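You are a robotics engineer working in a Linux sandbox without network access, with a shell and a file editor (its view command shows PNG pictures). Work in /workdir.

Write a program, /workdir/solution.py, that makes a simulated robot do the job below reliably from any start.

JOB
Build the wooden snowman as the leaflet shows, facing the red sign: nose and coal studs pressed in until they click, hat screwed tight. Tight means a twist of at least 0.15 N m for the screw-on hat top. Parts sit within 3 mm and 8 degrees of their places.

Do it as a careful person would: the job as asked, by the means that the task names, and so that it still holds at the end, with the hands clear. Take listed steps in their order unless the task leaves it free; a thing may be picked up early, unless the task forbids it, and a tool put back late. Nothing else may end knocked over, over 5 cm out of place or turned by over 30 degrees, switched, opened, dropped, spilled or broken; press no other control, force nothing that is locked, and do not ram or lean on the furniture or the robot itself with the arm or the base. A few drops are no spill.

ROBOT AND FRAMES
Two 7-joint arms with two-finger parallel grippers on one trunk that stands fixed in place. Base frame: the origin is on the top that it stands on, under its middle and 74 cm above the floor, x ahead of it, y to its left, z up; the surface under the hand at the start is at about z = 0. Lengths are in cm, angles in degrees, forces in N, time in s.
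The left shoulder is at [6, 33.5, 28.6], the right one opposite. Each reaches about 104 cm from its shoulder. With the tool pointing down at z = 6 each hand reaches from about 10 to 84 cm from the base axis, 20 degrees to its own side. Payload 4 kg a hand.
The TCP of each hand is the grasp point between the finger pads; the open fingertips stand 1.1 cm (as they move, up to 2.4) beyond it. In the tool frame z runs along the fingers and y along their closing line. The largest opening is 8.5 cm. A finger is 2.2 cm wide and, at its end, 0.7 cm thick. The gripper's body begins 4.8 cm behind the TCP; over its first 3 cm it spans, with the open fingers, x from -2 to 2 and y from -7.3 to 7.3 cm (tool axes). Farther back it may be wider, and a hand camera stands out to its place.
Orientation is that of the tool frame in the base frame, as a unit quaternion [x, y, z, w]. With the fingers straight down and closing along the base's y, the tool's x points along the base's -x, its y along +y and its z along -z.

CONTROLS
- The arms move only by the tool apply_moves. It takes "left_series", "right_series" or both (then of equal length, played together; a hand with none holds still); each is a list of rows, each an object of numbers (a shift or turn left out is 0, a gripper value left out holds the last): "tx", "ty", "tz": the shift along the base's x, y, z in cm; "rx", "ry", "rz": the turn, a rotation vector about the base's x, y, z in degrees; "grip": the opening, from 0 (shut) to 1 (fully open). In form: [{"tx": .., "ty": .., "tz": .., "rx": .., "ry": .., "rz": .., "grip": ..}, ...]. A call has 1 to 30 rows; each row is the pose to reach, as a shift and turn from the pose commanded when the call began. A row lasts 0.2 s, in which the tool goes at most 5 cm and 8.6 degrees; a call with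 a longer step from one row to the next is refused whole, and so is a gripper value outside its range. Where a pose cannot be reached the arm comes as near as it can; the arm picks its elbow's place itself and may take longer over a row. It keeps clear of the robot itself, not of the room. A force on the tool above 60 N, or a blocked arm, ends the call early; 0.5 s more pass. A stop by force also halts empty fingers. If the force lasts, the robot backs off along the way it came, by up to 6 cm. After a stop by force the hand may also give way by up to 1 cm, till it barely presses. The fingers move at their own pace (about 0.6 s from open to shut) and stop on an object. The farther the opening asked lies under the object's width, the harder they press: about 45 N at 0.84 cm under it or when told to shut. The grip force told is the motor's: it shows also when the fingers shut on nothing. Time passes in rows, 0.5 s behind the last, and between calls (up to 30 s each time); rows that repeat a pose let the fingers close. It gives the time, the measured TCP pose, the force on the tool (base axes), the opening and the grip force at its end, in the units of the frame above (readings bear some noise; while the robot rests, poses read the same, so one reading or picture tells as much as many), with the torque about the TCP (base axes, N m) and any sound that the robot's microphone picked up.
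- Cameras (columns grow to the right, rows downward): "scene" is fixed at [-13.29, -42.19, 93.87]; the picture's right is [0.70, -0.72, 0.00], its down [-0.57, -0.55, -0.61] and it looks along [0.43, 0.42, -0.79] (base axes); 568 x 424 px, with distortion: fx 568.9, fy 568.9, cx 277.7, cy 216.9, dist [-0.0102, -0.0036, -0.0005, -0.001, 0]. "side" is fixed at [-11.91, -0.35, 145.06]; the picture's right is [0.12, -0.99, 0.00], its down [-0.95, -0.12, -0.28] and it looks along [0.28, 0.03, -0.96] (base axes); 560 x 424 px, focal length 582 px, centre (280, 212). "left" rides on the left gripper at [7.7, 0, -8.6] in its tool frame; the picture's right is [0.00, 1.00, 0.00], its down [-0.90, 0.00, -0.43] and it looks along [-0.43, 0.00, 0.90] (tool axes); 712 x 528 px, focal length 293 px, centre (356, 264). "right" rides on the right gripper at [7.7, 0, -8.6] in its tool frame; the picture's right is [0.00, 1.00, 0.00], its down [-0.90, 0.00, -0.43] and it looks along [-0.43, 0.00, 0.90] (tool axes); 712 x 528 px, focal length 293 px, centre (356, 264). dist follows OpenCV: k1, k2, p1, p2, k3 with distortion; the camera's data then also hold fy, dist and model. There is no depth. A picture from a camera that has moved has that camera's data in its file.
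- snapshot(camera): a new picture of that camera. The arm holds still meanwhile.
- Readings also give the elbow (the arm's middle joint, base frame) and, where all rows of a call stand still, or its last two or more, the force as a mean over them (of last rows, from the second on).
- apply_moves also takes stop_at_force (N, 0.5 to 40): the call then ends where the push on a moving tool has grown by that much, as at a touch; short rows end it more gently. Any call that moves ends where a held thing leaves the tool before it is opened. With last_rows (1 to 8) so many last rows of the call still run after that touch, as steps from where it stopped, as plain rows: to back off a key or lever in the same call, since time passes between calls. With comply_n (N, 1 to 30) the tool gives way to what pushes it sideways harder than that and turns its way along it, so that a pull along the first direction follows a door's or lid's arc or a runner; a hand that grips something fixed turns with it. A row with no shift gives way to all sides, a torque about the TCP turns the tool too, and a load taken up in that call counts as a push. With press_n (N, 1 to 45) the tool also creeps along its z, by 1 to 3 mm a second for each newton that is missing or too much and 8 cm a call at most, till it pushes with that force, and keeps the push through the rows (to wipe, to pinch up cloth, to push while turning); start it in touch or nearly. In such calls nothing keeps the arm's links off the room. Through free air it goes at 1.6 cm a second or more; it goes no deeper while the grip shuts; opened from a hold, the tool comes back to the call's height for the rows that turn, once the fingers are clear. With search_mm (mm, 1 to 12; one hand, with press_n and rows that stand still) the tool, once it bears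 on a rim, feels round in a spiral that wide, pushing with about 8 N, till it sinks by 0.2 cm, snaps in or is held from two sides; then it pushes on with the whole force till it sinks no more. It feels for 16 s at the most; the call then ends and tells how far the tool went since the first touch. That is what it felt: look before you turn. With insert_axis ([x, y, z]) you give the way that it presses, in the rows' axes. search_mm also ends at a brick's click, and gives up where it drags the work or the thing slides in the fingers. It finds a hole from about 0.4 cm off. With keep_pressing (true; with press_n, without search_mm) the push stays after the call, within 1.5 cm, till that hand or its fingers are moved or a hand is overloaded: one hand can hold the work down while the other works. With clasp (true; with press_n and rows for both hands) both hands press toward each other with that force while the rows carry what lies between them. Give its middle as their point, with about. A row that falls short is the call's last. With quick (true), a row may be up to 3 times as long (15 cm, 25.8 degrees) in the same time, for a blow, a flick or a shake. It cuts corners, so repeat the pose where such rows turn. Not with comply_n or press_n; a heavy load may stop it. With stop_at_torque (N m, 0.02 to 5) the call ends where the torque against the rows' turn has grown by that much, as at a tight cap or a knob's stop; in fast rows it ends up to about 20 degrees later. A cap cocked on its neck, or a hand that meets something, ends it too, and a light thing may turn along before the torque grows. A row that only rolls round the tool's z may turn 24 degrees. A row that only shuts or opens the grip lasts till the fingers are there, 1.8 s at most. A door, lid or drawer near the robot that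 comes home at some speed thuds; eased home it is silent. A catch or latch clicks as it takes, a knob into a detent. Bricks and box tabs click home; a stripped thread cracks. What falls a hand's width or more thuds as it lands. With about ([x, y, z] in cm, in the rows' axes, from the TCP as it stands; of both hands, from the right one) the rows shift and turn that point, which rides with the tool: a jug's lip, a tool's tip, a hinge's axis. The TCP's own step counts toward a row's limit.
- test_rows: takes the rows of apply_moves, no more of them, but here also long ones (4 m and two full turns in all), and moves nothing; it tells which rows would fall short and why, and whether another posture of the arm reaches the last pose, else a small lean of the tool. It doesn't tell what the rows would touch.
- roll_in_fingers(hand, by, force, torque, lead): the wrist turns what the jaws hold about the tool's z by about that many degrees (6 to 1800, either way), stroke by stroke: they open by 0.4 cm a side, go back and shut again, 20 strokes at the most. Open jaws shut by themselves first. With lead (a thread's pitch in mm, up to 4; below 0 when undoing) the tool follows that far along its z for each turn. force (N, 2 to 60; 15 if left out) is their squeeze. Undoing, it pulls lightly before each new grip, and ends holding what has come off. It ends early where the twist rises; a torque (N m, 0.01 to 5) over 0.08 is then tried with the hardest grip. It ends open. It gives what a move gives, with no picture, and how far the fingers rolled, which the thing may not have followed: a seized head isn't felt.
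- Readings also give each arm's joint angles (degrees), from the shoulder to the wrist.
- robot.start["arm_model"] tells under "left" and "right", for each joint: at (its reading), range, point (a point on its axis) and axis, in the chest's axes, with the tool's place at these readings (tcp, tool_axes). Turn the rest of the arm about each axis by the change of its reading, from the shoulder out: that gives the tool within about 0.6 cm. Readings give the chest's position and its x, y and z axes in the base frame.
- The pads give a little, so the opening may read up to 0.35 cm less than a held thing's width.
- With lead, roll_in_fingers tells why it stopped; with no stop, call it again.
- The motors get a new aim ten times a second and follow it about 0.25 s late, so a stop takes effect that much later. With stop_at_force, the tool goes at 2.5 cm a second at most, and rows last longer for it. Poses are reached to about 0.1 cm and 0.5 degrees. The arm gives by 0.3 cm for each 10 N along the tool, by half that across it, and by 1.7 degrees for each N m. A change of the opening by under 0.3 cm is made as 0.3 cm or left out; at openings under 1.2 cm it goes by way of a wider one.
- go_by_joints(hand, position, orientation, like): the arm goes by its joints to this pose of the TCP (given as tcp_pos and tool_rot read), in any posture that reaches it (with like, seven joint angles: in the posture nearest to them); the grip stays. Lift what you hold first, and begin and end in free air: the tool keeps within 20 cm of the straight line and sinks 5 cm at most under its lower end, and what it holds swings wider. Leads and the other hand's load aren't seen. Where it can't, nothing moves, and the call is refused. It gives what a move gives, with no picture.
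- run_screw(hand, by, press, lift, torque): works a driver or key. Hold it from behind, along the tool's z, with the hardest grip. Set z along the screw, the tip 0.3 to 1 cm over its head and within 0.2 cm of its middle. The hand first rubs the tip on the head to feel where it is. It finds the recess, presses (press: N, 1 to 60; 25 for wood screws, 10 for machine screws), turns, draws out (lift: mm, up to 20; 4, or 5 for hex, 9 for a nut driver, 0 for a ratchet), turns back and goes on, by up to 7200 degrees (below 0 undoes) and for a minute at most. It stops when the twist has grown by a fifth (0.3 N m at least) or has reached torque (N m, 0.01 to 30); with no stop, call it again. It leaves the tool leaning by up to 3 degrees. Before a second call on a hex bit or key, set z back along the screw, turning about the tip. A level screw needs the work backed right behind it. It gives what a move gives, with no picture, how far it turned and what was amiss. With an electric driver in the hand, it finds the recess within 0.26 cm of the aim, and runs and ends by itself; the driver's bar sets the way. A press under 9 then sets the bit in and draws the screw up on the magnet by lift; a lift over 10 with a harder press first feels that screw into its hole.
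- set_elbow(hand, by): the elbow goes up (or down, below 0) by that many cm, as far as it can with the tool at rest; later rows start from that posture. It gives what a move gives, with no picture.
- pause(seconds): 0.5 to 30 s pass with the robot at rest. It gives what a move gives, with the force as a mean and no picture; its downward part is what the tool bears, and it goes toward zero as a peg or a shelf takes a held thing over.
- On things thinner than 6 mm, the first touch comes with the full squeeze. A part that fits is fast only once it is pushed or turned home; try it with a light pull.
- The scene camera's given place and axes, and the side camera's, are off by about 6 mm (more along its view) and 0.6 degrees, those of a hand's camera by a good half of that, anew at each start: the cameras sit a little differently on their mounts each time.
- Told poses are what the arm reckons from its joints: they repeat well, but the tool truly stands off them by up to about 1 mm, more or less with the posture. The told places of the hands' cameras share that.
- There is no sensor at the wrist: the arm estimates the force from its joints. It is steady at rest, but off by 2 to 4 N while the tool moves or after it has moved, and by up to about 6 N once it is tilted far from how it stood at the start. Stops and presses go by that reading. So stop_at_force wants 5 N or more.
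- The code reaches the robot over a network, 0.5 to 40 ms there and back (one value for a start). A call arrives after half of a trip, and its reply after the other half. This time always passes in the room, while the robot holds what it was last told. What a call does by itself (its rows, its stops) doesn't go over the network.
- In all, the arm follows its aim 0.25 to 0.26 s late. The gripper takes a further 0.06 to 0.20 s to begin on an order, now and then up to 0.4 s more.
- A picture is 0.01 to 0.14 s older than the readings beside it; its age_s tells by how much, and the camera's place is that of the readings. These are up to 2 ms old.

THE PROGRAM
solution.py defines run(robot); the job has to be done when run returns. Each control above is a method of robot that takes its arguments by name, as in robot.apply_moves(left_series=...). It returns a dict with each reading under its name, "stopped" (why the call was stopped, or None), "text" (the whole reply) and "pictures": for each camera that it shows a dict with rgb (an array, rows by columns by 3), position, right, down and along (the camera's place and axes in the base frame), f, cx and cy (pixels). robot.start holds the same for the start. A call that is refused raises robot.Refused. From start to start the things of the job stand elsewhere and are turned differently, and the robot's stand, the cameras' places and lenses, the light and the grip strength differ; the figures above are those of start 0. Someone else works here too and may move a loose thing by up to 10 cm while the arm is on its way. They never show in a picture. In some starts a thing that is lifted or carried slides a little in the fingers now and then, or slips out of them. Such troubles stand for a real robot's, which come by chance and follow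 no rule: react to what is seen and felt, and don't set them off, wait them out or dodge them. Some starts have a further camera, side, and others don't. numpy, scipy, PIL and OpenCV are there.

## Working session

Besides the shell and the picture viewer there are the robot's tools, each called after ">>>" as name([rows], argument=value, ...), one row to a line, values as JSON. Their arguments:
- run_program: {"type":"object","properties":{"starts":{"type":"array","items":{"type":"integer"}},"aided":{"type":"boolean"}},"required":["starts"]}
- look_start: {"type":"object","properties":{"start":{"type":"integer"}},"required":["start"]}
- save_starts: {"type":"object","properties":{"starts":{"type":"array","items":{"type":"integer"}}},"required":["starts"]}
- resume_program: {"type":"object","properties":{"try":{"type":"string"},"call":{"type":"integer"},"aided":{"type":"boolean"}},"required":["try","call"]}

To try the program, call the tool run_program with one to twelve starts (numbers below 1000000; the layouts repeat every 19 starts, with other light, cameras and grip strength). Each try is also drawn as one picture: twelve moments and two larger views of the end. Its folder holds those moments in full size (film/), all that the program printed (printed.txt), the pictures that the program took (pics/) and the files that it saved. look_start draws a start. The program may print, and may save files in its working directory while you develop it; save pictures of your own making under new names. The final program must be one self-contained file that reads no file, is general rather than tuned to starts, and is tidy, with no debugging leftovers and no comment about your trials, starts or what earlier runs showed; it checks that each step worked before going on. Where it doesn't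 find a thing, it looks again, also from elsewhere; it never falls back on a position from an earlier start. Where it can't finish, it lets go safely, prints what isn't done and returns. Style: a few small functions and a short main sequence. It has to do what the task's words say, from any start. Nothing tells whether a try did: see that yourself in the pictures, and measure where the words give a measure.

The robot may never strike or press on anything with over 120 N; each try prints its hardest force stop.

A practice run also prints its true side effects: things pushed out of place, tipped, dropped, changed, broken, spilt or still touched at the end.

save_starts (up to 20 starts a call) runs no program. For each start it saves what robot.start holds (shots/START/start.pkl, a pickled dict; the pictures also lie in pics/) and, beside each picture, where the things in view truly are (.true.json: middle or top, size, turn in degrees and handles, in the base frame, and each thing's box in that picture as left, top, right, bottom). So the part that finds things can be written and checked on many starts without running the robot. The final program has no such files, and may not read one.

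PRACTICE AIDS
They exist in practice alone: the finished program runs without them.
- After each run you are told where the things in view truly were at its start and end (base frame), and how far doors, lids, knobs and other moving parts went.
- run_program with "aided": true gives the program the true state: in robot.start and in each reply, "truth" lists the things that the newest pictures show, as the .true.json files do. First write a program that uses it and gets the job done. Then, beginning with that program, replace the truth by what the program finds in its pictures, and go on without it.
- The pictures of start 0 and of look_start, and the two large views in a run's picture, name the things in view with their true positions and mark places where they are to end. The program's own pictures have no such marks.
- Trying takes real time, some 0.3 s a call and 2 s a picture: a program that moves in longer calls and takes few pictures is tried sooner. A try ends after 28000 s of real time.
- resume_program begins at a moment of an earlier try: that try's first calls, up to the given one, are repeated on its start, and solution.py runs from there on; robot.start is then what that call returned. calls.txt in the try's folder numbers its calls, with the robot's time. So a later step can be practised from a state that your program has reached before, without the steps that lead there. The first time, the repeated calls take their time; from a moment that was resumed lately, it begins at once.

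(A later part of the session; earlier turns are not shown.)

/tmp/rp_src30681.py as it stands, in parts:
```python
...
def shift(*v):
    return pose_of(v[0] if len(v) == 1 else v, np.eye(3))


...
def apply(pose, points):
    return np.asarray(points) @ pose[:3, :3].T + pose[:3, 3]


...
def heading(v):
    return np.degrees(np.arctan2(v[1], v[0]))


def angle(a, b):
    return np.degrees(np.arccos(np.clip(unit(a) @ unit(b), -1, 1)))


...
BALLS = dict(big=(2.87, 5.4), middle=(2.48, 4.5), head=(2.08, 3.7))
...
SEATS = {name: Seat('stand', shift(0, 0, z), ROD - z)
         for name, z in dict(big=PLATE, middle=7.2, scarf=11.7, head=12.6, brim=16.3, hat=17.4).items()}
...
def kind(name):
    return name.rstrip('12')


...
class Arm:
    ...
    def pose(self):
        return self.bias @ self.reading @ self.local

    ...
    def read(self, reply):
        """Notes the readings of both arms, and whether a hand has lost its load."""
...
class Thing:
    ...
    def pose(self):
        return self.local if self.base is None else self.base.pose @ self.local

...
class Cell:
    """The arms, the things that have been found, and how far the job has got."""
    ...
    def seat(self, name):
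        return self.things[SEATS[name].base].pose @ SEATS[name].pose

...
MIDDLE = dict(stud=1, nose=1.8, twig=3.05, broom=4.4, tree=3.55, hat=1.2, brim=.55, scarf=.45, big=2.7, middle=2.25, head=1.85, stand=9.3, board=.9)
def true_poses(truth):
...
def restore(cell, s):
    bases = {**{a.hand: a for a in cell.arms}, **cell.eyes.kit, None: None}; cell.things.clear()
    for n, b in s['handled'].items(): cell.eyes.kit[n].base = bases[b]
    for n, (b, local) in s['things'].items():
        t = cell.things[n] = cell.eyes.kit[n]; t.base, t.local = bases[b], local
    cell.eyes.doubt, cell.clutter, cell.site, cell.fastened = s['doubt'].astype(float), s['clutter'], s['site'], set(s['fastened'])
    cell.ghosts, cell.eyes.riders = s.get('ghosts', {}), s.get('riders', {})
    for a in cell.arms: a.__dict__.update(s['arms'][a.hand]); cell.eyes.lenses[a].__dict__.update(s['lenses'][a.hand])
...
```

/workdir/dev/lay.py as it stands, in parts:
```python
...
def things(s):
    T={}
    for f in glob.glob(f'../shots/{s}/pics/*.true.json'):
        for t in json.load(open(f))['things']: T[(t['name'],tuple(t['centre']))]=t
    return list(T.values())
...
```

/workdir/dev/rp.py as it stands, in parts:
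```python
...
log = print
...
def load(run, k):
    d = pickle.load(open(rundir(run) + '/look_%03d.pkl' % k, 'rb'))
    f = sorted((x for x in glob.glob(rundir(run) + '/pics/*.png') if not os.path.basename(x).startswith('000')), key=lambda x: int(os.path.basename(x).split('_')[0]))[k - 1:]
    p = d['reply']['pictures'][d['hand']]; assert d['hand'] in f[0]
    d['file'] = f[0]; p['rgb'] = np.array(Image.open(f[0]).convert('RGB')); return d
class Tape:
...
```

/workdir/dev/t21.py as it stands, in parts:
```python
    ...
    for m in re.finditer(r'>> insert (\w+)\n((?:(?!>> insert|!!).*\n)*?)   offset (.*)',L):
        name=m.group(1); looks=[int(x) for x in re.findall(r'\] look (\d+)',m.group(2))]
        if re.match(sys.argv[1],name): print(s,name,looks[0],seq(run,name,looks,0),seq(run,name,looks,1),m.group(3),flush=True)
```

View /tmp/a.png

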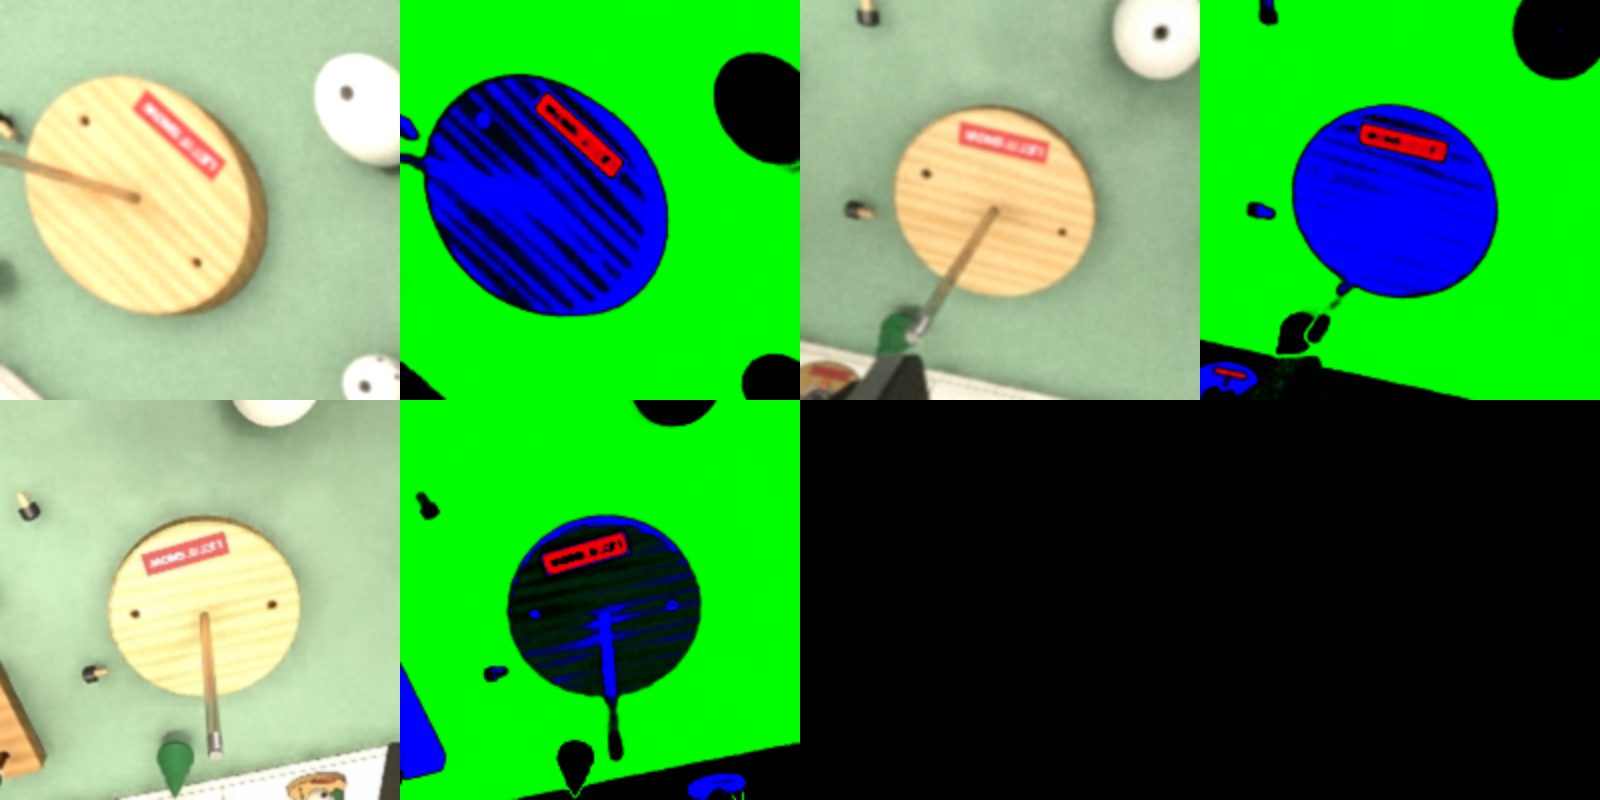

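```bash
cd /workdir; f=runs/026_start318/log.txt; n=$(grep -n '>> insert stud1' $f | head -1 | cut -d: -f1); sed -n "$((n-12)),+120p" $f | grep -v 'see leaflet\|go_by' | cut -c1-210
```

```text
   way to the stud right 0.54 z [-0. -0. -1.] x [-0.89  0.46  0.  ]
[503] 1070s apply r [ 20.43 -10.67  10.63] F [0.2 0.5 2.2] w 2.82 [ 88  18  39 136 -22  32 120]    
[504] look 80 right stud1
     see stud1 * 1 0.64 0.25 33 0.94
     err stud1[0.08 0.13 0.03]-0
[505] 1072s apply r [ 20.3  -10.67   9.61] F [-0.6  0.2  1.5] w 2.82 [ 87  19  37 138 -24  29 122]    
[506] 1075s apply r [ 20.36 -10.63   2.51] F [-1.4  0.4  3.6] w 2.82 [ 69  32  16 140 -45  12 142] {'stop_at_force': 12}   
[507] 1076s apply r [ 20.33 -10.62   2.53] F [-0.8  0.8  2.8] w 2.82 [ 70  32  17 140 -45  13 141]    
[508] 1078s apply r [ 20.33 -10.62   2.52] F [-1.1  0.8  2.5] w 1.34 [ 70  32  17 140 -45  13 141]    
[509] 1079s apply r [ 20.33 -10.63   6.01] F [-0.4 -1.2  1.6] w 1.34 [ 80  26  29 139 -35  22 132]    
>> insert stud1
   way to the place of the stud right 0.74 z [-0.13  0.78 -0.61] x [-0.99 -0.17 -0.  ]
   way to look there left 0.71 z [ 0.25 -0.93 -0.26] x [ 0.07 -0.25  0.97]
[530] look 81 left big
     refit head 0.42
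     see big * 1 0.82 0.00 60 1.00
     see head  1 0.80 0.00 74 0.46
     err big[-0.   -0.05  0.  ]-2 stud1*[ 0.   -0.12 -0.09]-0
[531] look 82 right
     err stud1*[-0.01 -0.11 -0.09]0
[532] 1115s apply r [25.47 11.41  5.66] F [-1.  -2.6  3.7] w 1.34 [ 39  49  -2 132  59 -52  91]    
[533] look 83 left big
     see big * 1 0.83 0.00 60 1.00
     see head  1 0.81 0.00 74 0.47
     err big[ 0.   -0.05  0.  ]-1 stud1*[ 0.03 -0.14 -0.03]-0
[534] look 84 right
     err stud1*[ 0.02 -0.1  -0.07]-0
[535] 1117s apply r [26.16 11.51  5.56] F [-3.7 -2.5  3.5] w 1.34 [ 38  49  -2 130  60 -51  90]    
>> hold_stand
   way to hold the stand left 0.87 z [-0.29 -0.82 -0.5 ] x [-0.16 -0.47  0.87]
[536] 1118s apply l [23.86 28.82  6.49] F [-1.6  0.7 -1.7] w 0.0 [-67  70   1 134 135 -57  18]    
[539] 1124s apply l [36.52 19.81  4.39] F [-0.4  0.  -0.3] w 0.0 [-18  58  -1 112 131 -66  -9] {'stop_at_force': 8}   
[540] 1125s apply l [36.58 19.75  3.89] F [-1.8  4.7 25.7] w 0.0 [-19  60  -2 111 131 -66  -8] {'press_n': 30}   
[541] look 85 left big
     see big * 1 0.86 0.00 95 1.00
     err big[ 0.   -0.05  0.  ]-1 stud1*[ 0.01 -0.14 -0.05]-0
[542] look 86 right
     err stud1*[ 0.06 -0.13 -0.05]-0
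[543] 1127s apply r [26.56 11.67  5.6 ] F [-1.7  0.2  3.6] w 1.34 [ 38  49  -2 130  61 -50  90]    
[544] 1128s apply r [27.16 11.66  5.63] F [-2.2 -1.4  2.2] w 1.34 [ 37  49  -2 129  63 -50  88] {'stop_at_force': 8}  stopped in row 2 (right hand): the force on the tool changed by as much as was asked; the  
[545] 1145s apply r [28.58 11.22  6.06] F [-2.  -2.9 -3.4] w 1.34 [ 36  46  -4 125  72 -41  78] {'press_n': 9, 'search_mm': 3.5} {'the right tool went since the first touch': [0.75, -0.54, 0.41]} stopped in row
[546] look 87 left
     refit stand 0.20 middle 0.41
     see stand  1 0.96 0.00 127 0.18
     see middle  1 0.93 0.00 110 0.43
     err stand[-0.36 -0.31 -0.17]0 brim[-0.1  -0.28 -0.05]-2 hat[-0.17 -0.29 -0.13]-2 stud1*[0.42 0.27 0.24]-5
   offset [-0.32 -0.06 -0.29] 4.7
[547] 1147s apply r [28.6  11.24  6.11] F [-2.2 -3.5  2.4] w 2.18 [ 36  46  -4 125  72 -42  78]    
[548] 1148s apply r [24.8  11.48  5.99] F [ 0.5 -0.6  1. ] w 2.18 [ 40  46  -4 130  61 -43  86]    
[549] 1150s apply l [36.49 19.71  4.12] F [-1.1 -0.8 -0.1] w 0.0 [-18  59  -1 112 131 -66  -9]    
[550] 1151s apply l [37.86 23.01  6.38] F [-0.1 -1.  -1.9] w 0.0 [-20  56   1 108 135 -72 -12]    
[551] look 88 right stud1
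     refit stud1 0.14
     see stud1 * 1 0.27 0.00 28 0.18
   locate stud1 2.0 2.0 1.1 -0.2
[552] 1153s apply r [24.81 11.48  5.97] F [ 0.6 -0.8  1.4] w 0.0 [ 40  46  -4 130  61 -43  86]    
!! insert not where it should be: stud1
>> search stud1
   way to look there left 0.67 z [ 0. -0. -1.] x [-0.87  0.5  -0.  ]
[568] 1188s apply l [26.21 15.22 14.42] F [-1.8 -1.7  0.1] w 8.51 [102  23  78 133 149 -47  29]    
[569] look 89 left
   way to look there left 0.78 z [ 0.25  0.43 -0.87] x [-0.43 -0.75 -0.5 ]
[578] look 90 left
   locate stud1 1.7 1.6 1.0 -0.4
!! search the stud is not in sight
>> search stud1
>> survey
   way to look there left 1.01 z [ 0.  0. -1.] x [-0.71 -0.71 -0.  ]
[583] look 91 left
   way to look there left 0.85 z [-0.18 -0.18 -0.97] x [-0.68 -0.68  0.26]
```

```bash
cd /workdir; f=runs/026_start313/log.txt; n=$(grep -n '>> fetch stud2' $f | head -1 | cut -d: -f1); sed -n "$((n)),+150p" $f | grep -v 'see leaflet\|go_by' | cut -c1-210
```

```text
>> fetch stud2
   plan stud2 [ 33.13 -32.88   0.65] [30.12  9.48  9.46] ('right', 0.78, 'h', 2.3, 'tilt 87', 'cam', 'high') 0.2s
>> take stud2
   way to the stud right 0.78 z [ 0.  0. -1.] x [0.77 0.64 0.  ]
[472] 1043s apply r [33.64  4.17  7.25] F [-0.2  1.4  1.8] w 2.84 [ 14  58  -2 115  99 -66  -8]    
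[478] look 83 right stud2
     see stud2 * 1 0.70 0.18 31 0.94
     err stud2[-0.01  0.04 -0.01]-3
[479] 1054s apply r [ 34.94 -31.56   9.6 ] F [0.2 1.2 1. ] w 2.84 [ 50  30  64 134 136 -41 -94]    
[480] 1058s apply r [ 34.98 -31.57   2.57] F [0.7 0.7 1.9] w 2.84 [ 37  40  48 137 115 -31 -76] {'stop_at_force': 12}   
[481] 1059s apply r [ 34.98 -31.46   2.6 ] F [0.7 0.9 1.7] w 2.84 [ 37  40  48 137 115 -31 -76]    
[482] 1060s apply r [ 34.97 -31.47   2.59] F [0.7 0.9 1.7] w 0.0 [ 37  40  48 137 115 -31 -76]    
!! take the fingers missed the stud
[483] 1061s apply r [ 34.97 -31.46   2.59] F [0.7 1.  1.7] w 2.81 [ 37  40  48 137 115 -31 -76]    
[484] 1063s apply r [ 34.91 -31.57  10.64] F [1.6 0.1 1.3] w 2.81 [ 51  29  66 133 139 -42 -96]    
>> search stud2
   way to look there right 0.91 z [ 0.13 -0.22 -0.97] x [-0.48  0.84 -0.26]
[490] look 84 right
   way to look there right 0.92 z [ 0.13  0.22 -0.97] x [-0.48 -0.84 -0.26]
[493] look 85 right
   locate stud2 4.5 4.2 1.0
>> fetch stud2
   plan stud2 [ 29.21 -39.91   0.96] [30.12  9.47  9.46] ('right', 0.59, 'h', 2.3, 'tilt 95', 'cam', 'high') 0.3s
>> take stud2
   way to the stud right 0.59 z [-0. -0. -1.] x [ 0.78  0.63 -0.  ]
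[496] look 86 right stud2
     see stud2 * 1 0.73 0.17 32 0.84
     err stud2[-0.03  0.03  0.16]4
[497] 1102s apply r [ 30.96 -38.63   9.74] F [1.  1.1 1.6] w 2.81 [ 18  18  39 139 -25  28  81]    
[498] 1105s apply r [ 30.99 -38.56   2.56] F [2.1 0.5 1.3] w 2.81 [ -2  31  15 142 -49  10 102] {'stop_at_force': 12}   
[499] 1106s apply r [ 31.01 -38.64   2.61] F [2.2 0.8 1.9] w 2.81 [ -2  31  15 142 -48  11 102]    
[500] 1108s apply r [ 31.01 -38.64   2.61] F [2.1 0.8 1.8] w 1.36 [ -2  31  15 142 -48  11 102]    
[501] 1109s apply r [ 31.   -38.59   6.14] F [1.6 1.1 1.1] w 1.36 [  9  25  29 141 -37  21  92]    
>> insert stud2
   way to the place of the stud right 0.8 z [-0.43  0.87 -0.26] x [-0.9  -0.44  0.02]
   way to look there left 0.62 z [ 0.13 -0.48 -0.87] x [-0.22  0.84 -0.5 ]
[514] look 87 left middle
     see middle * 1 0.95 0.01 34 1.00
     err middle[-0.02  0.03  0.05]1 stud2*[ 0.02  0.06 -0.06]-1
[515] look 88 right
     err stud2*[ 0.02  0.02 -0.06]-1
[516] 1135s apply r [27.64  6.45  9.94] F [0.6 2.  1.6] w 1.36 [ 19  60  -1 121 -86  74 -89]    
[517] look 89 left middle
     see middle * 1 0.95 0.01 34 1.00
     err middle[-0.02  0.02  0.05]1 stud2*[ 0.03 -0.01 -0.07]0
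[518] look 90 right
     err stud2*[ 0.05 -0.02 -0.09]0
[519] 1137s apply r [28.29  6.77  9.99] F [0.4 1.5 1.7] w 1.36 [ 19  60  -1 119 -85  74 -92]    
>> hold_stand
   way to hold the stand left 0.8 z [-0.55 -0.67 -0.5 ] x [-0.32 -0.39  0.87]
[525] 1155s apply l [36.35 16.05  4.49] F [0.4 2.5 2.1] w 0.0 [-27  68 -35  98 -12  62 138] {'stop_at_force': 8}   
[526] 1156s apply l [36.46 16.09  3.8 ] F [ 0.6  4.5 24.3] w 0.0 [-27  69 -35  97 -12  63 138] {'press_n': 30}   
[527] look 91 left middle
     see middle * 1 0.91 0.01 111 0.96
     err middle[-0.02  0.02  0.05]0 stud2*[-0.13  0.09 -0.03]-1
[528] look 92 right
     err stud2*[ 0.04  0.01 -0.05]-1
[529] 1158s apply r [28.71  6.88  9.99] F [0.  2.2 2.1] w 1.36 [ 19  60  -1 119 -85  74 -91]    
[530] 1159s apply r [29.4   7.19 10.  ] F [-4.2 -3.6  2.9] w 1.36 [ 19  60  -1 117 -84  74 -94] {'stop_at_force': 8}   
[531] 1160s apply r [29.49  7.23 10.07] F [-6.  -3.   3.1] w 1.36 [ 19  60  -1 117 -84  74 -94] {'press_n': 9}   
[532] 1161s apply r [29.61  7.3  10.18] F [-8.3 -5.   5.5] w 1.36 [ 19  60  -1 116 -84  74 -95] {'stop_at_force': 10}   
[533] look 93 left
     refit stand 0.14
     see stand  1 0.98 0.00 114 0.16
     err stand[-0.19 -0.28 -0.19]-0 stud2*[0.3  0.32 0.14]-2
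   offset [-0.18 -0.12  0.28] 1.3
[534] 1164s apply r [29.44  7.15 10.05] F [0.9 1.8 1.8] w 2.15 [ 19  60  -1 116 -84  74 -95]    
[535] 1165s apply r [26.72  6.18 10.02] F [2.4 2.2 2.4] w 2.15 [ 18  60  -2 123 -86  73 -88]    
[536] 1166s apply l [36.43 16.06  4.23] F [ 0.5 -0.2  0.1] w 0.0 [-27  68 -36  98 -12  62 138]    
[537] 1168s apply l [38.56 18.69  6.39] F [-0.7  0.7  1.7] w 0.0 [-29  66 -36  94 -11  69 137]    
[538] look 94 right stud2
     refit stud2 0.06
     see stud2 * 1 0.20 0.25 36 0.22
   locate stud2 1.9 1.6 1.7 -0.6
[539] 1170s apply r [26.73  6.19 10.02] F [2.4 2.2 2.4] w 0.0 [ 18  60  -2 123 -86  73 -88]    
!! insert not where it should be: stud2
>> search stud2
>> survey
   way to look there left 0.93 z [ 0.  0. -1.] x [-0.87 -0.5  -0.  ]
[548] look 95 left
   way to look there left 1.04 z [ 0.  0. -1.] x [-1.  0. -0.]
[551] look 96 left
   way to look there left 0.95 z [ 0.13 -0.22 -0.97] x [ 0.48 -0.84  0.26]
[554] look 97 left
   way to look there right 0.99 z [ 0. -0. -1.] x [-0.97  0.26 -0.  ]
[561] look 98 right
   way to look there right 0.83 z [-0.18  0.18 -0.97] x [-0.68  0.68  0.26]
[564] look 99 right
   way to look there right 0.89 z [-0.18  0.18 -0.97] x [-0.68  0.68  0.26]
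[567] look 100 right
   locate stud2 1.5 1.5 1.4 -1.6
!! search the stud is not in sight
>> search stud2
   way to look there left 0.79 z [ 0. -0. -1.] x [-0.71  0.71 -0.  ]
```

```bash
cd /workdir; grep '^\[545\]' runs/026_start318/log.txt | cut -c150-; python dev/rp.py 026:318 /tmp/a.png stud1 70 3 4 81 83 84 85 86 87 88 90 >/dev/null;  python dev/rp.py 026:313 /tmp/b.png stud2 70 3 4 87 89 90 91 92 93 94 >/dev/null
```

```text
t since the first touch': [0.75, -0.54, 0.41]} stopped in row 3 (right hand): it sank and bears again, or is held from two sides; the com 
```

View /tmp/a.png

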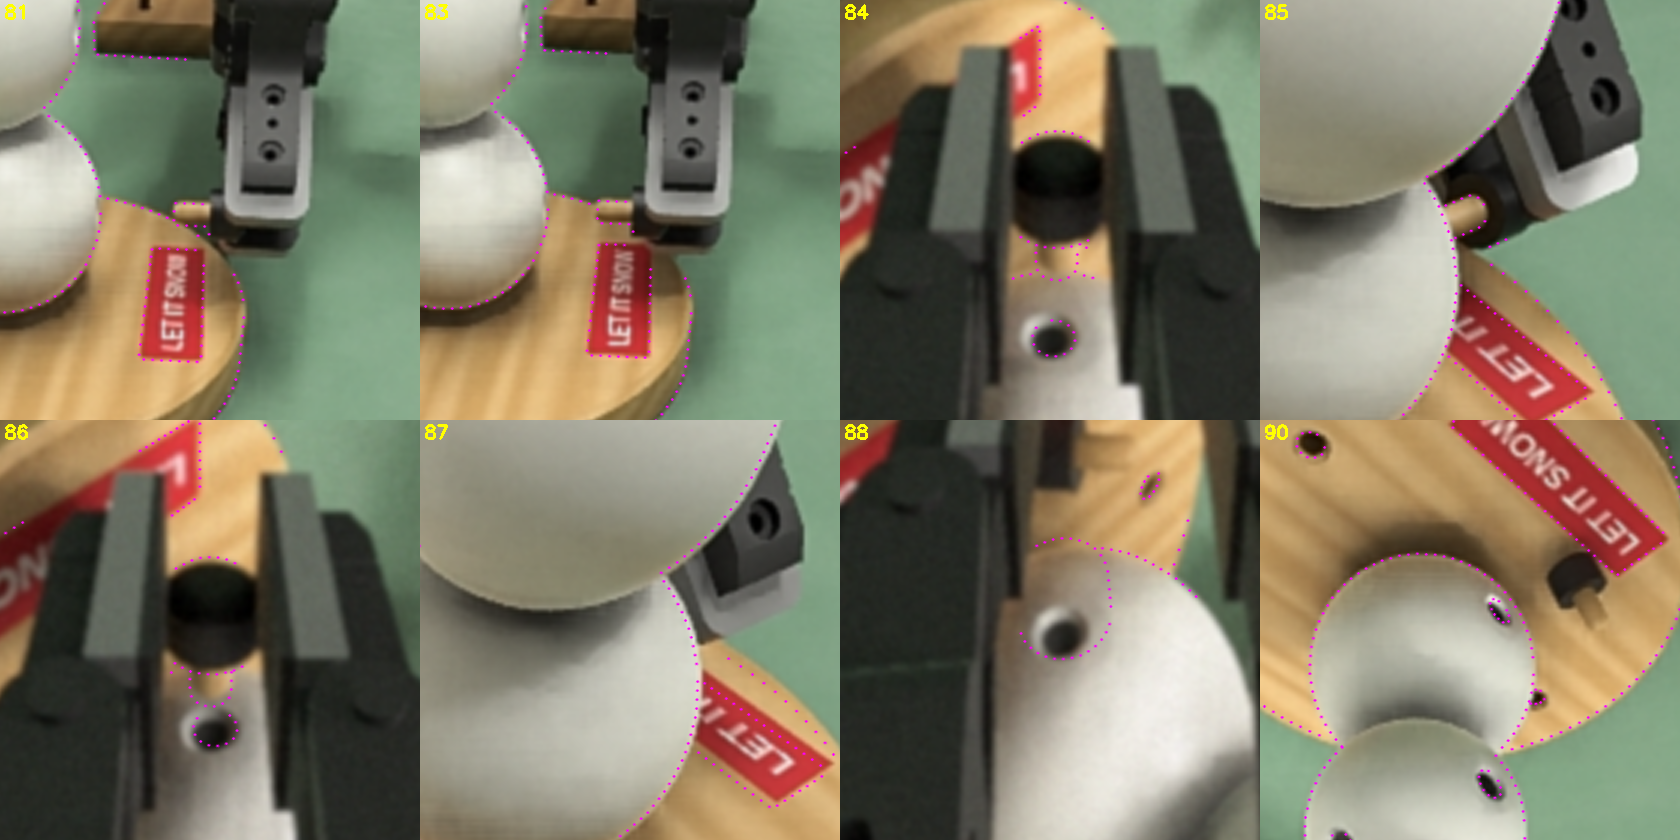

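View /tmp/b.png

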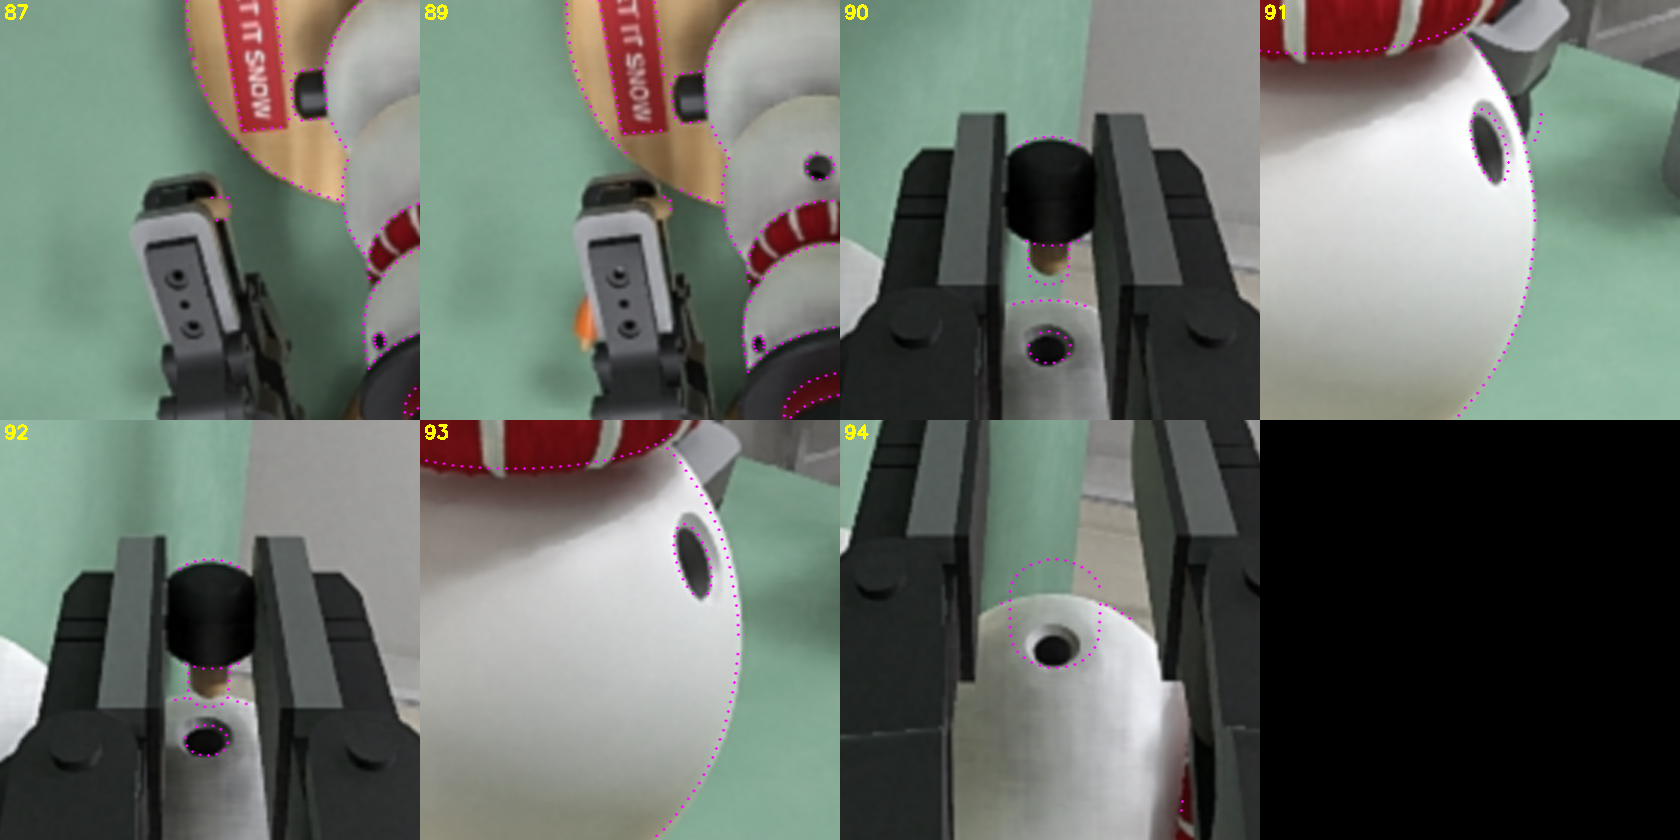

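```bash
cd /workdir/dev; cat > t25.py <<'EOF'
from rp import *
import re
rows=[]
for run in sorted(sum([glob.glob('/workdir/runs/%s_*'%r) for r in sys.argv[1:]],[])):
    L=open(run+'/log.txt').read()
    for m in re.finditer(r'>> insert (stud\d|nose)\n((?:(?!>> (?!hold_stand)).*\n)*)',L):
        name,body=m[1],m[2]
        if 'offset' not in body: continue
        pre=body[:body.index('   offset')]; ks=[int(k) for k in re.findall(r'look (\d+) ',pre)]
        dl=pickle.load(open(run+'/look_%03d.pkl'%ks[-2],'rb')); dn=pickle.load(open(run+'/look_%03d.pkl'%ks[-1],'rb'))
        cell=Cell(Tape(dl)); restore(cell,dn['before']); part=cell.things[name]; arm=part.base; ball=cell.things[SEATS[name].base]
        if 'truth' not in dl['reply']: continue
        T=true_poses(dl['reply']['truth']); seat=cell.seat(name); axis=seat[:3,2]
        try:
            tp=min((t for t in T if t[0]==kind(name)),key=lambda t:norm(apply(part.pose,Z)-t[2]['centre'])); tb=[t for t in T if t[0]==ball.name][0]
        except Exception: continue
        yaw=(heading(ball.pose[:,0])-tb[2]['yaw']+90+180)%360-180
        e=apply(part.pose,MIDDLE[kind(name)]*Z)-tp[2]['centre']-(apply(ball.pose,MIDDLE[ball.name]*Z)-tb[2]['centre'])-np.radians(yaw)*BALLS[ball.name][0]*ball.pose[:3,1]
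        tail=pre[pre.index('look %d '%ks[-2]):]; calls=re.findall(r'apply \w \[([^\]]*)\] F \[([^\]]*)\] w[^\]]*\] (.*)',tail)
        out=[]; F0=np.array(calls[0][1].split(),float)
        for p,F,rest in calls:
            p=np.array(p.split(),float); o=(inv(seat)@shift(p-arm.reading[:3,3])@part.pose)[:3,3]; ol=arm.pose[:3,:3].T@(seat[:3,:3]@(o*[1,1,0]))
            f=np.array(F.split(),float)-F0
            out.append('%s%.2f(%+.2f %+.2f)F%.0f'%('S' if 'search' in rest else 'P' if 'press' in rest else '!' if 'stopped' in rest else '',o[2],ol[1],ol[2],f@axis))
        h=re.findall(r"apply \w \[([^\]]*)\].*press_n': 30",pre); hd=(heading(np.array(h[-1].split(),float)-ball.pose[:3,3])-heading(-axis)+180)%360-180
        et=arm.pose[:3,:3].T@e; rows.append((kind(name),et))
        print(run[-12:-9],run[-3:],name[:5].ljust(5),'e',et,'tilt%+3.0f'%(angle(part.pose[:3,2],Z)-tp[2]['tilt'] if name=='nose' else angle(part.pose[:3,2],Z)-180+tp[2]['tilt']),'zz%.1f'%arm.pose[2,2],'hold%4.0f'%hd,' '.join(out),'FAIL' if '!!' in body else '')
for k in ('stud','nose'):
    E=np.array([e for n,e in rows if n==k]); print(k,len(E),np.median(E,0),E.std(0))
EOF
python t25.py 022 026
```

```text
022 300 stud1 e [-0.13 -0.05  0.1 ] tilt -2 zz-0.7 hold   8 1.29(-0.03 +0.02)F0 0.20(+0.02 +0.08)F0 P0.03(+0.01 +0.09)F6 
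022 300 stud2 e [-0.11 -0.11  0.04] tilt +0 zz-0.1 hold  52 1.26(-0.01 +0.02)F0 0.32(-0.03 +0.09)F1 P0.07(-0.01 +0.09)F4 
022 300 nose  e [-0.07 -0.15  0.  ] tilt +0 zz-0.0 hold  12 1.23(-0.03 +0.03)F0 0.20(-0.07 -0.02)F2 P-0.07(-0.03 -0.00)F2 
022 302 stud1 e [ 0.2  -0.01 -0.04] tilt +1 zz-0.9 hold  81 1.33(+0.04 -0.09)F0 0.18(+0.00 -0.01)F2 P-0.04(+0.03 -0.03)F4 
022 302 stud2 e [ 0.03 -0.12 -0.03] tilt +2 zz-0.4 hold  59 1.21(-0.01 -0.12)F0 0.19(-0.05 -0.08)F4 P0.01(-0.04 -0.10)F3 
022 302 nose  e [-0.04 -0.18 -0.08] tilt -1 zz-0.2 hold  84 1.26(-0.02 +0.07)F0 !0.66(-0.08 +0.12)F1 S-0.81(-0.15 -0.59)F-0 
022 303 stud1 e [-0.13 -0.02 -0.04] tilt -1 zz-0.7 hold  59 1.30(+0.05 +0.02)F0 0.21(-0.00 -0.02)F-0 P0.02(-0.00 +0.01)F9 
022 303 stud2 e [-0.1  -0.11  0.07] tilt -2 zz-0.4 hold  61 1.33(+0.02 +0.07)F0 0.28(-0.05 +0.11)F1 P-0.05(+0.00 +0.08)F9 
022 303 nose  e [0.02 0.07 0.07] tilt +2 zz-0.1 hold  33 1.26(-0.03 +0.05)F0 0.23(+0.06 +0.03)F-0 P-0.19(-0.15 +0.17)F7 
022 305 stud1 e [ 0.05 -0.07 -0.12] tilt +1 zz-0.6 hold  82 1.32(-0.04 +0.07)F0 0.18(-0.01 -0.02)F-1 P0.11(+0.01 -0.01)F5 
022 305 stud2 e [ 0.   -0.04  0.05] tilt -0 zz-0.3 hold  82 1.31(-0.00 +0.07)F0 0.17(-0.01 +0.04)F-2 P0.13(-0.00 +0.07)F5 
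022 305 nose  e [ 0.29 -0.07 -0.32] tilt +1 zz0.0 hold -69 1.25(+0.03 -0.04)F0 0.44(+0.14 -0.00)F6 P0.30(+0.16 -0.01)F6 FAIL
022 306 stud1 e [-0.06 -0.12 -0.09] tilt -2 zz-0.7 hold  35 1.26(-0.02 -0.01)F0 0.73(-0.04 -0.05)F6 P0.66(-0.07 -0.08)F7 0.03(-0.08 -0.07)F6 
022 306 stud2 e [-0.08 -0.08  0.04] tilt +7 zz-0.9 hold  60 1.19(+0.05 -0.13)F0 0.07(-0.02 -0.04)F1 P-0.06(+0.02 -0.04)F8 
022 306 nose  e [-0.1  -0.11 -0.04] tilt +1 zz-0.1 hold  33 1.31(+0.02 +0.04)F0 0.28(-0.03 -0.02)F2 P-0.05(+0.04 +0.05)F4 
022 307 stud1 e [-0.05 -0.07  0.06] tilt -1 zz-0.7 hold  41 1.27(-0.09 +0.01)F0 0.21(-0.03 +0.00)F-1 P0.08(-0.04 +0.02)F7 
022 307 stud2 e [ 0.09 -0.04  0.04] tilt +2 zz-0.4 hold  85 1.25(-0.06 -0.01)F0 0.18(+0.00 -0.03)F1 P0.16(+0.01 -0.03)F7 
022 307 nose  e [-0.22 -0.21 -0.08] tilt +1 zz-0.3 hold  30 1.31(+0.04 +0.03)F0 0.22(-0.05 +0.03)F2 P-0.10(-0.02 +0.03)F3 
022 308 stud1 e [-0.03 -0.01  0.06] tilt +2 zz-0.7 hold  38 1.24(+0.03 +0.08)F0 0.16(+0.00 +0.07)F-1 P0.09(-0.03 +0.08)F7 
022 308 stud2 e [-0.01 -0.1   0.03] tilt +1 zz-0.3 hold  52 1.31(-0.03 -0.01)F0 0.18(-0.04 +0.00)F-1 P-0.07(+0.09 +0.05)F8 
022 308 nose  e [-0.02 -0.15 -0.11] tilt +2 zz-0.0 hold   5 1.35(-0.03 +0.08)F0 0.21(-0.10 -0.02)F2 P-0.39(+0.22 +0.11)F7 
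022 310 stud1 e [ 0.04 -0.04  0.04] tilt +1 zz-0.9 hold  63 1.26(+0.08 +0.00)F0 0.25(+0.01 -0.04)F-1 P-0.05(-0.04 -0.03)F8 
022 310 stud2 e [0.06 0.   0.06] tilt +0 zz-0.4 hold  83 1.29(+0.00 -0.00)F0 0.17(+0.02 -0.00)F-1 P0.09(+0.00 +0.02)F7 
022 310 nose  e [ 0.02 -0.12 -0.15] tilt -0 zz-0.1 hold  43 1.29(+0.07 -0.02)F0 0.36(-0.06 +0.06)F2 P0.26(-0.01 +0.09)F4 
022 311 stud1 e [-0.03  0.02  0.01] tilt +0 zz-0.8 hold  36 1.31(-0.06 +0.08)F0 0.26(-0.05 +0.07)F-0 P0.10(-0.06 +0.07)F7 
022 311 stud2 e [-0.02 -0.09  0.11] tilt +1 zz-0.1 hold  31 1.23(+0.02 +0.01)F0 0.23(+0.02 +0.03)F-1 P-0.09(+0.15 +0.05)F10 
022 311 nose  e [ 0.04 -0.15 -0.08] tilt +0 zz0.0 hold  10 1.30(-0.01 +0.01)F0 0.24(-0.04 +0.04)F1 P-0.15(+0.16 +0.14)F6 
026 312 stud1 e [ 0.02 -0.01 -0.17] tilt -1 zz-0.6 hold  84 1.37(+0.07 +0.11)F0 !0.92(+0.09 +0.07)F-2 S0.15(+0.05 -0.09)F-1 
026 312 stud2 e [-0.07 -0.09  0.01] tilt +0 zz-0.3 hold  38 1.25(+0.01 +0.02)F0 0.26(-0.02 +0.04)F3 P0.05(-0.03 +0.04)F11 
026 312 nose  e [-0.16 -0.09 -0.02] tilt +3 zz-0.2 hold  29 1.29(-0.08 -0.00)F0 !0.65(-0.03 -0.04)F-1 S-0.95(+0.43 +0.10)F4 FAIL
026 312 nose  e [-0.17 -0.12 -0.07] tilt +1 zz-0.1 hold  64 1.09(-0.01 -0.27)F0 0.06(-0.02 -0.22)F-1 P-0.24(-0.02 -0.20)F5 
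026 313 stud1 e [-0.03 -0.04 -0.03] tilt +0 zz-0.8 hold  40 1.26(+0.01 -0.02)F0 0.22(-0.05 +0.00)F1 P0.01(-0.04 +0.04)F10 
026 313 stud2 e [-0.06 -0.09  0.02] tilt -1 zz-0.3 hold  31 1.33(-0.01 +0.01)F0 0.58(+0.01 +0.04)F6 P0.48(+0.08 +0.02)F7 0.34(+0.19 +0.01)F10 FAIL
026 314 stud1 e [ 0.07  0.02 -0.05] tilt -2 zz-0.7 hold  81 1.33(+0.00 -0.05)F0 0.17(+0.03 -0.00)F1 P0.06(-0.00 +0.00)F6 
026 314 stud2 e [ 0.06 -0.13 -0.04] tilt +1 zz-0.3 hold  53 1.17(-0.04 -0.09)F0 !0.28(-0.06 +0.00)F2 S-0.87(+0.24 -0.53)F4 FAIL
026 317 stud1 e [0.01 0.06 0.01] tilt +0 zz-0.6 hold  60 1.31(-0.05 +0.00)F0 !0.77(+0.03 +0.04)F1 S0.06(+0.01 -0.06)F2 
026 317 stud2 e [-0.02 -0.05  0.01] tilt +2 zz-0.4 hold  52 1.30(-0.05 +0.02)F0 0.22(-0.06 +0.04)F2 P0.11(-0.06 +0.03)F6 
026 317 nose  e [ 0.05 -0.1  -0.1 ] tilt -1 zz-0.2 hold  36 1.32(+0.07 +0.07)F0 0.44(+0.01 +0.09)F4 P0.33(+0.08 +0.11)F6 
026 318 stud1 e [-0.05 -0.14 -0.09] tilt -0 zz-0.6 hold  39 1.27(-0.01 +0.05)F0 !0.68(-0.06 -0.07)F1 S-0.63(-0.14 -0.88)F1 FAIL
026 319 stud1 e [ 0.06 -0.01 -0.06] tilt +2 zz-0.7 hold   7 1.34(-0.02 +0.07)F0 0.21(-0.02 +0.00)F0 P0.16(+0.01 +0.00)F9 
026 319 stud2 e [ 0.03 -0.08  0.02] tilt +0 zz-0.1 hold  31 1.27(-0.02 -0.03)F0 0.22(-0.02 -0.02)F1 P0.10(+0.04 +0.00)F7 
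026 319 nose  e [ 0.19 -0.01 -0.02] tilt -0 zz-0.0 hold  83 1.24(+0.01 -0.01)F0 0.21(+0.01 +0.03)F-0 P-0.02(-0.04 +0.01)F6 
026 320 stud1 e [-0.04 -0.13 -0.09] tilt +1 zz-0.6 hold  64 1.32(+0.03 +0.05)F0 0.19(-0.07 +0.01)F-1 P0.10(-0.05 -0.03)F9 
026 320 stud2 e [-0.02 -0.07  0.06] tilt +1 zz-0.4 hold  62 1.25(+0.02 +0.01)F0 0.19(-0.02 -0.05)F1 P0.01(+0.06 -0.04)F11 
026 320 nose  e [-0.13 -0.11 -0.04] tilt +1 zz-0.3 hold  41 1.33(+0.01 -0.03)F0 0.17(-0.07 +0.00)F-1 P-0.26(+0.12 +0.10)F5 
026 321 stud1 e [-0.01 -0.16 -0.05] tilt -1 zz-0.6 hold  39 1.36(-0.01 +0.01)F0 !0.90(+0.04 +0.04)F-0 S-0.56(-0.49 -0.64)F9 
026 321 stud2 e [-0.05 -0.17  0.03] tilt +0 zz-0.4 hold  49 1.24(+0.06 -0.00)F0 !0.73(-0.04 +0.06)F-2 S-0.25(-0.20 -0.14)F9 
026 321 nose  e [-0.06 -0.13 -0.25] tilt +1 zz-0.1 hold  39 1.23(+0.02 +0.02)F0 0.27(-0.01 -0.02)F3 P0.10(+0.06 +0.00)F5 FAIL
026 321 nose  e [ 0.28  0.11 -0.06] tilt +1 zz-0.1 hold  37 1.29(-0.01 +0.01)F0 0.25(+0.01 +0.03)F-2 P-0.42(-0.20 +0.09)F6 FAIL
026 321 nose  e [-0.03  0.08 -0.01] tilt +1 zz-0.0 hold  38 1.30(-0.02 +0.08)F0 0.17(+0.03 +0.00)F-0 P-0.21(-0.13 +0.11)F6 
026 322 stud1 e [-0.11  0.05  0.03] tilt +0 zz-0.7 hold  63 1.30(-0.01 -0.04)F0 0.13(-0.05 -0.02)F1 P-0.01(+0.01 +0.00)F10 
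026 322 stud2 e [-0.06 -0.13  0.04] tilt +3 zz-0.4 hold  62 1.21(+0.03 -0.06)F0 0.22(-0.04 +0.02)F2 P-0.25(+0.09 -0.03)F12 
026 322 nose  e [ 0.01 -0.07 -0.14] tilt -1 zz-0.1 hold  32 1.34(+0.04 +0.09)F0 0.35(-0.02 +0.06)F2 P-0.28(+0.19 +0.10)F6 
026 323 stud1 e [ 0.04 -0.08 -0.04] tilt -0 zz-0.6 hold  61 1.29(-0.00 +0.06)F0 0.27(-0.05 +0.03)F3 P0.17(-0.05 +0.05)F6 
026 323 stud2 e [ 0.03 -0.15 -0.04] tilt +2 zz-0.3 hold  81 1.23(+0.00 -0.08)F0 0.19(-0.04 -0.07)F1 P0.06(-0.04 -0.07)F6 
026 323 nose  e [-0.14 -0.17 -0.08] tilt +0 zz0.0 hold  53 1.24(+0.08 +0.06)F0 0.20(-0.08 -0.10)F1 P-0.05(-0.11 -0.09)F3 
stud 37 [-0.02 -0.07  0.01] [0.07 0.06 0.06]
nose 19 [-0.03 -0.11 -0.08] [0.14 0.09 0.09]
```

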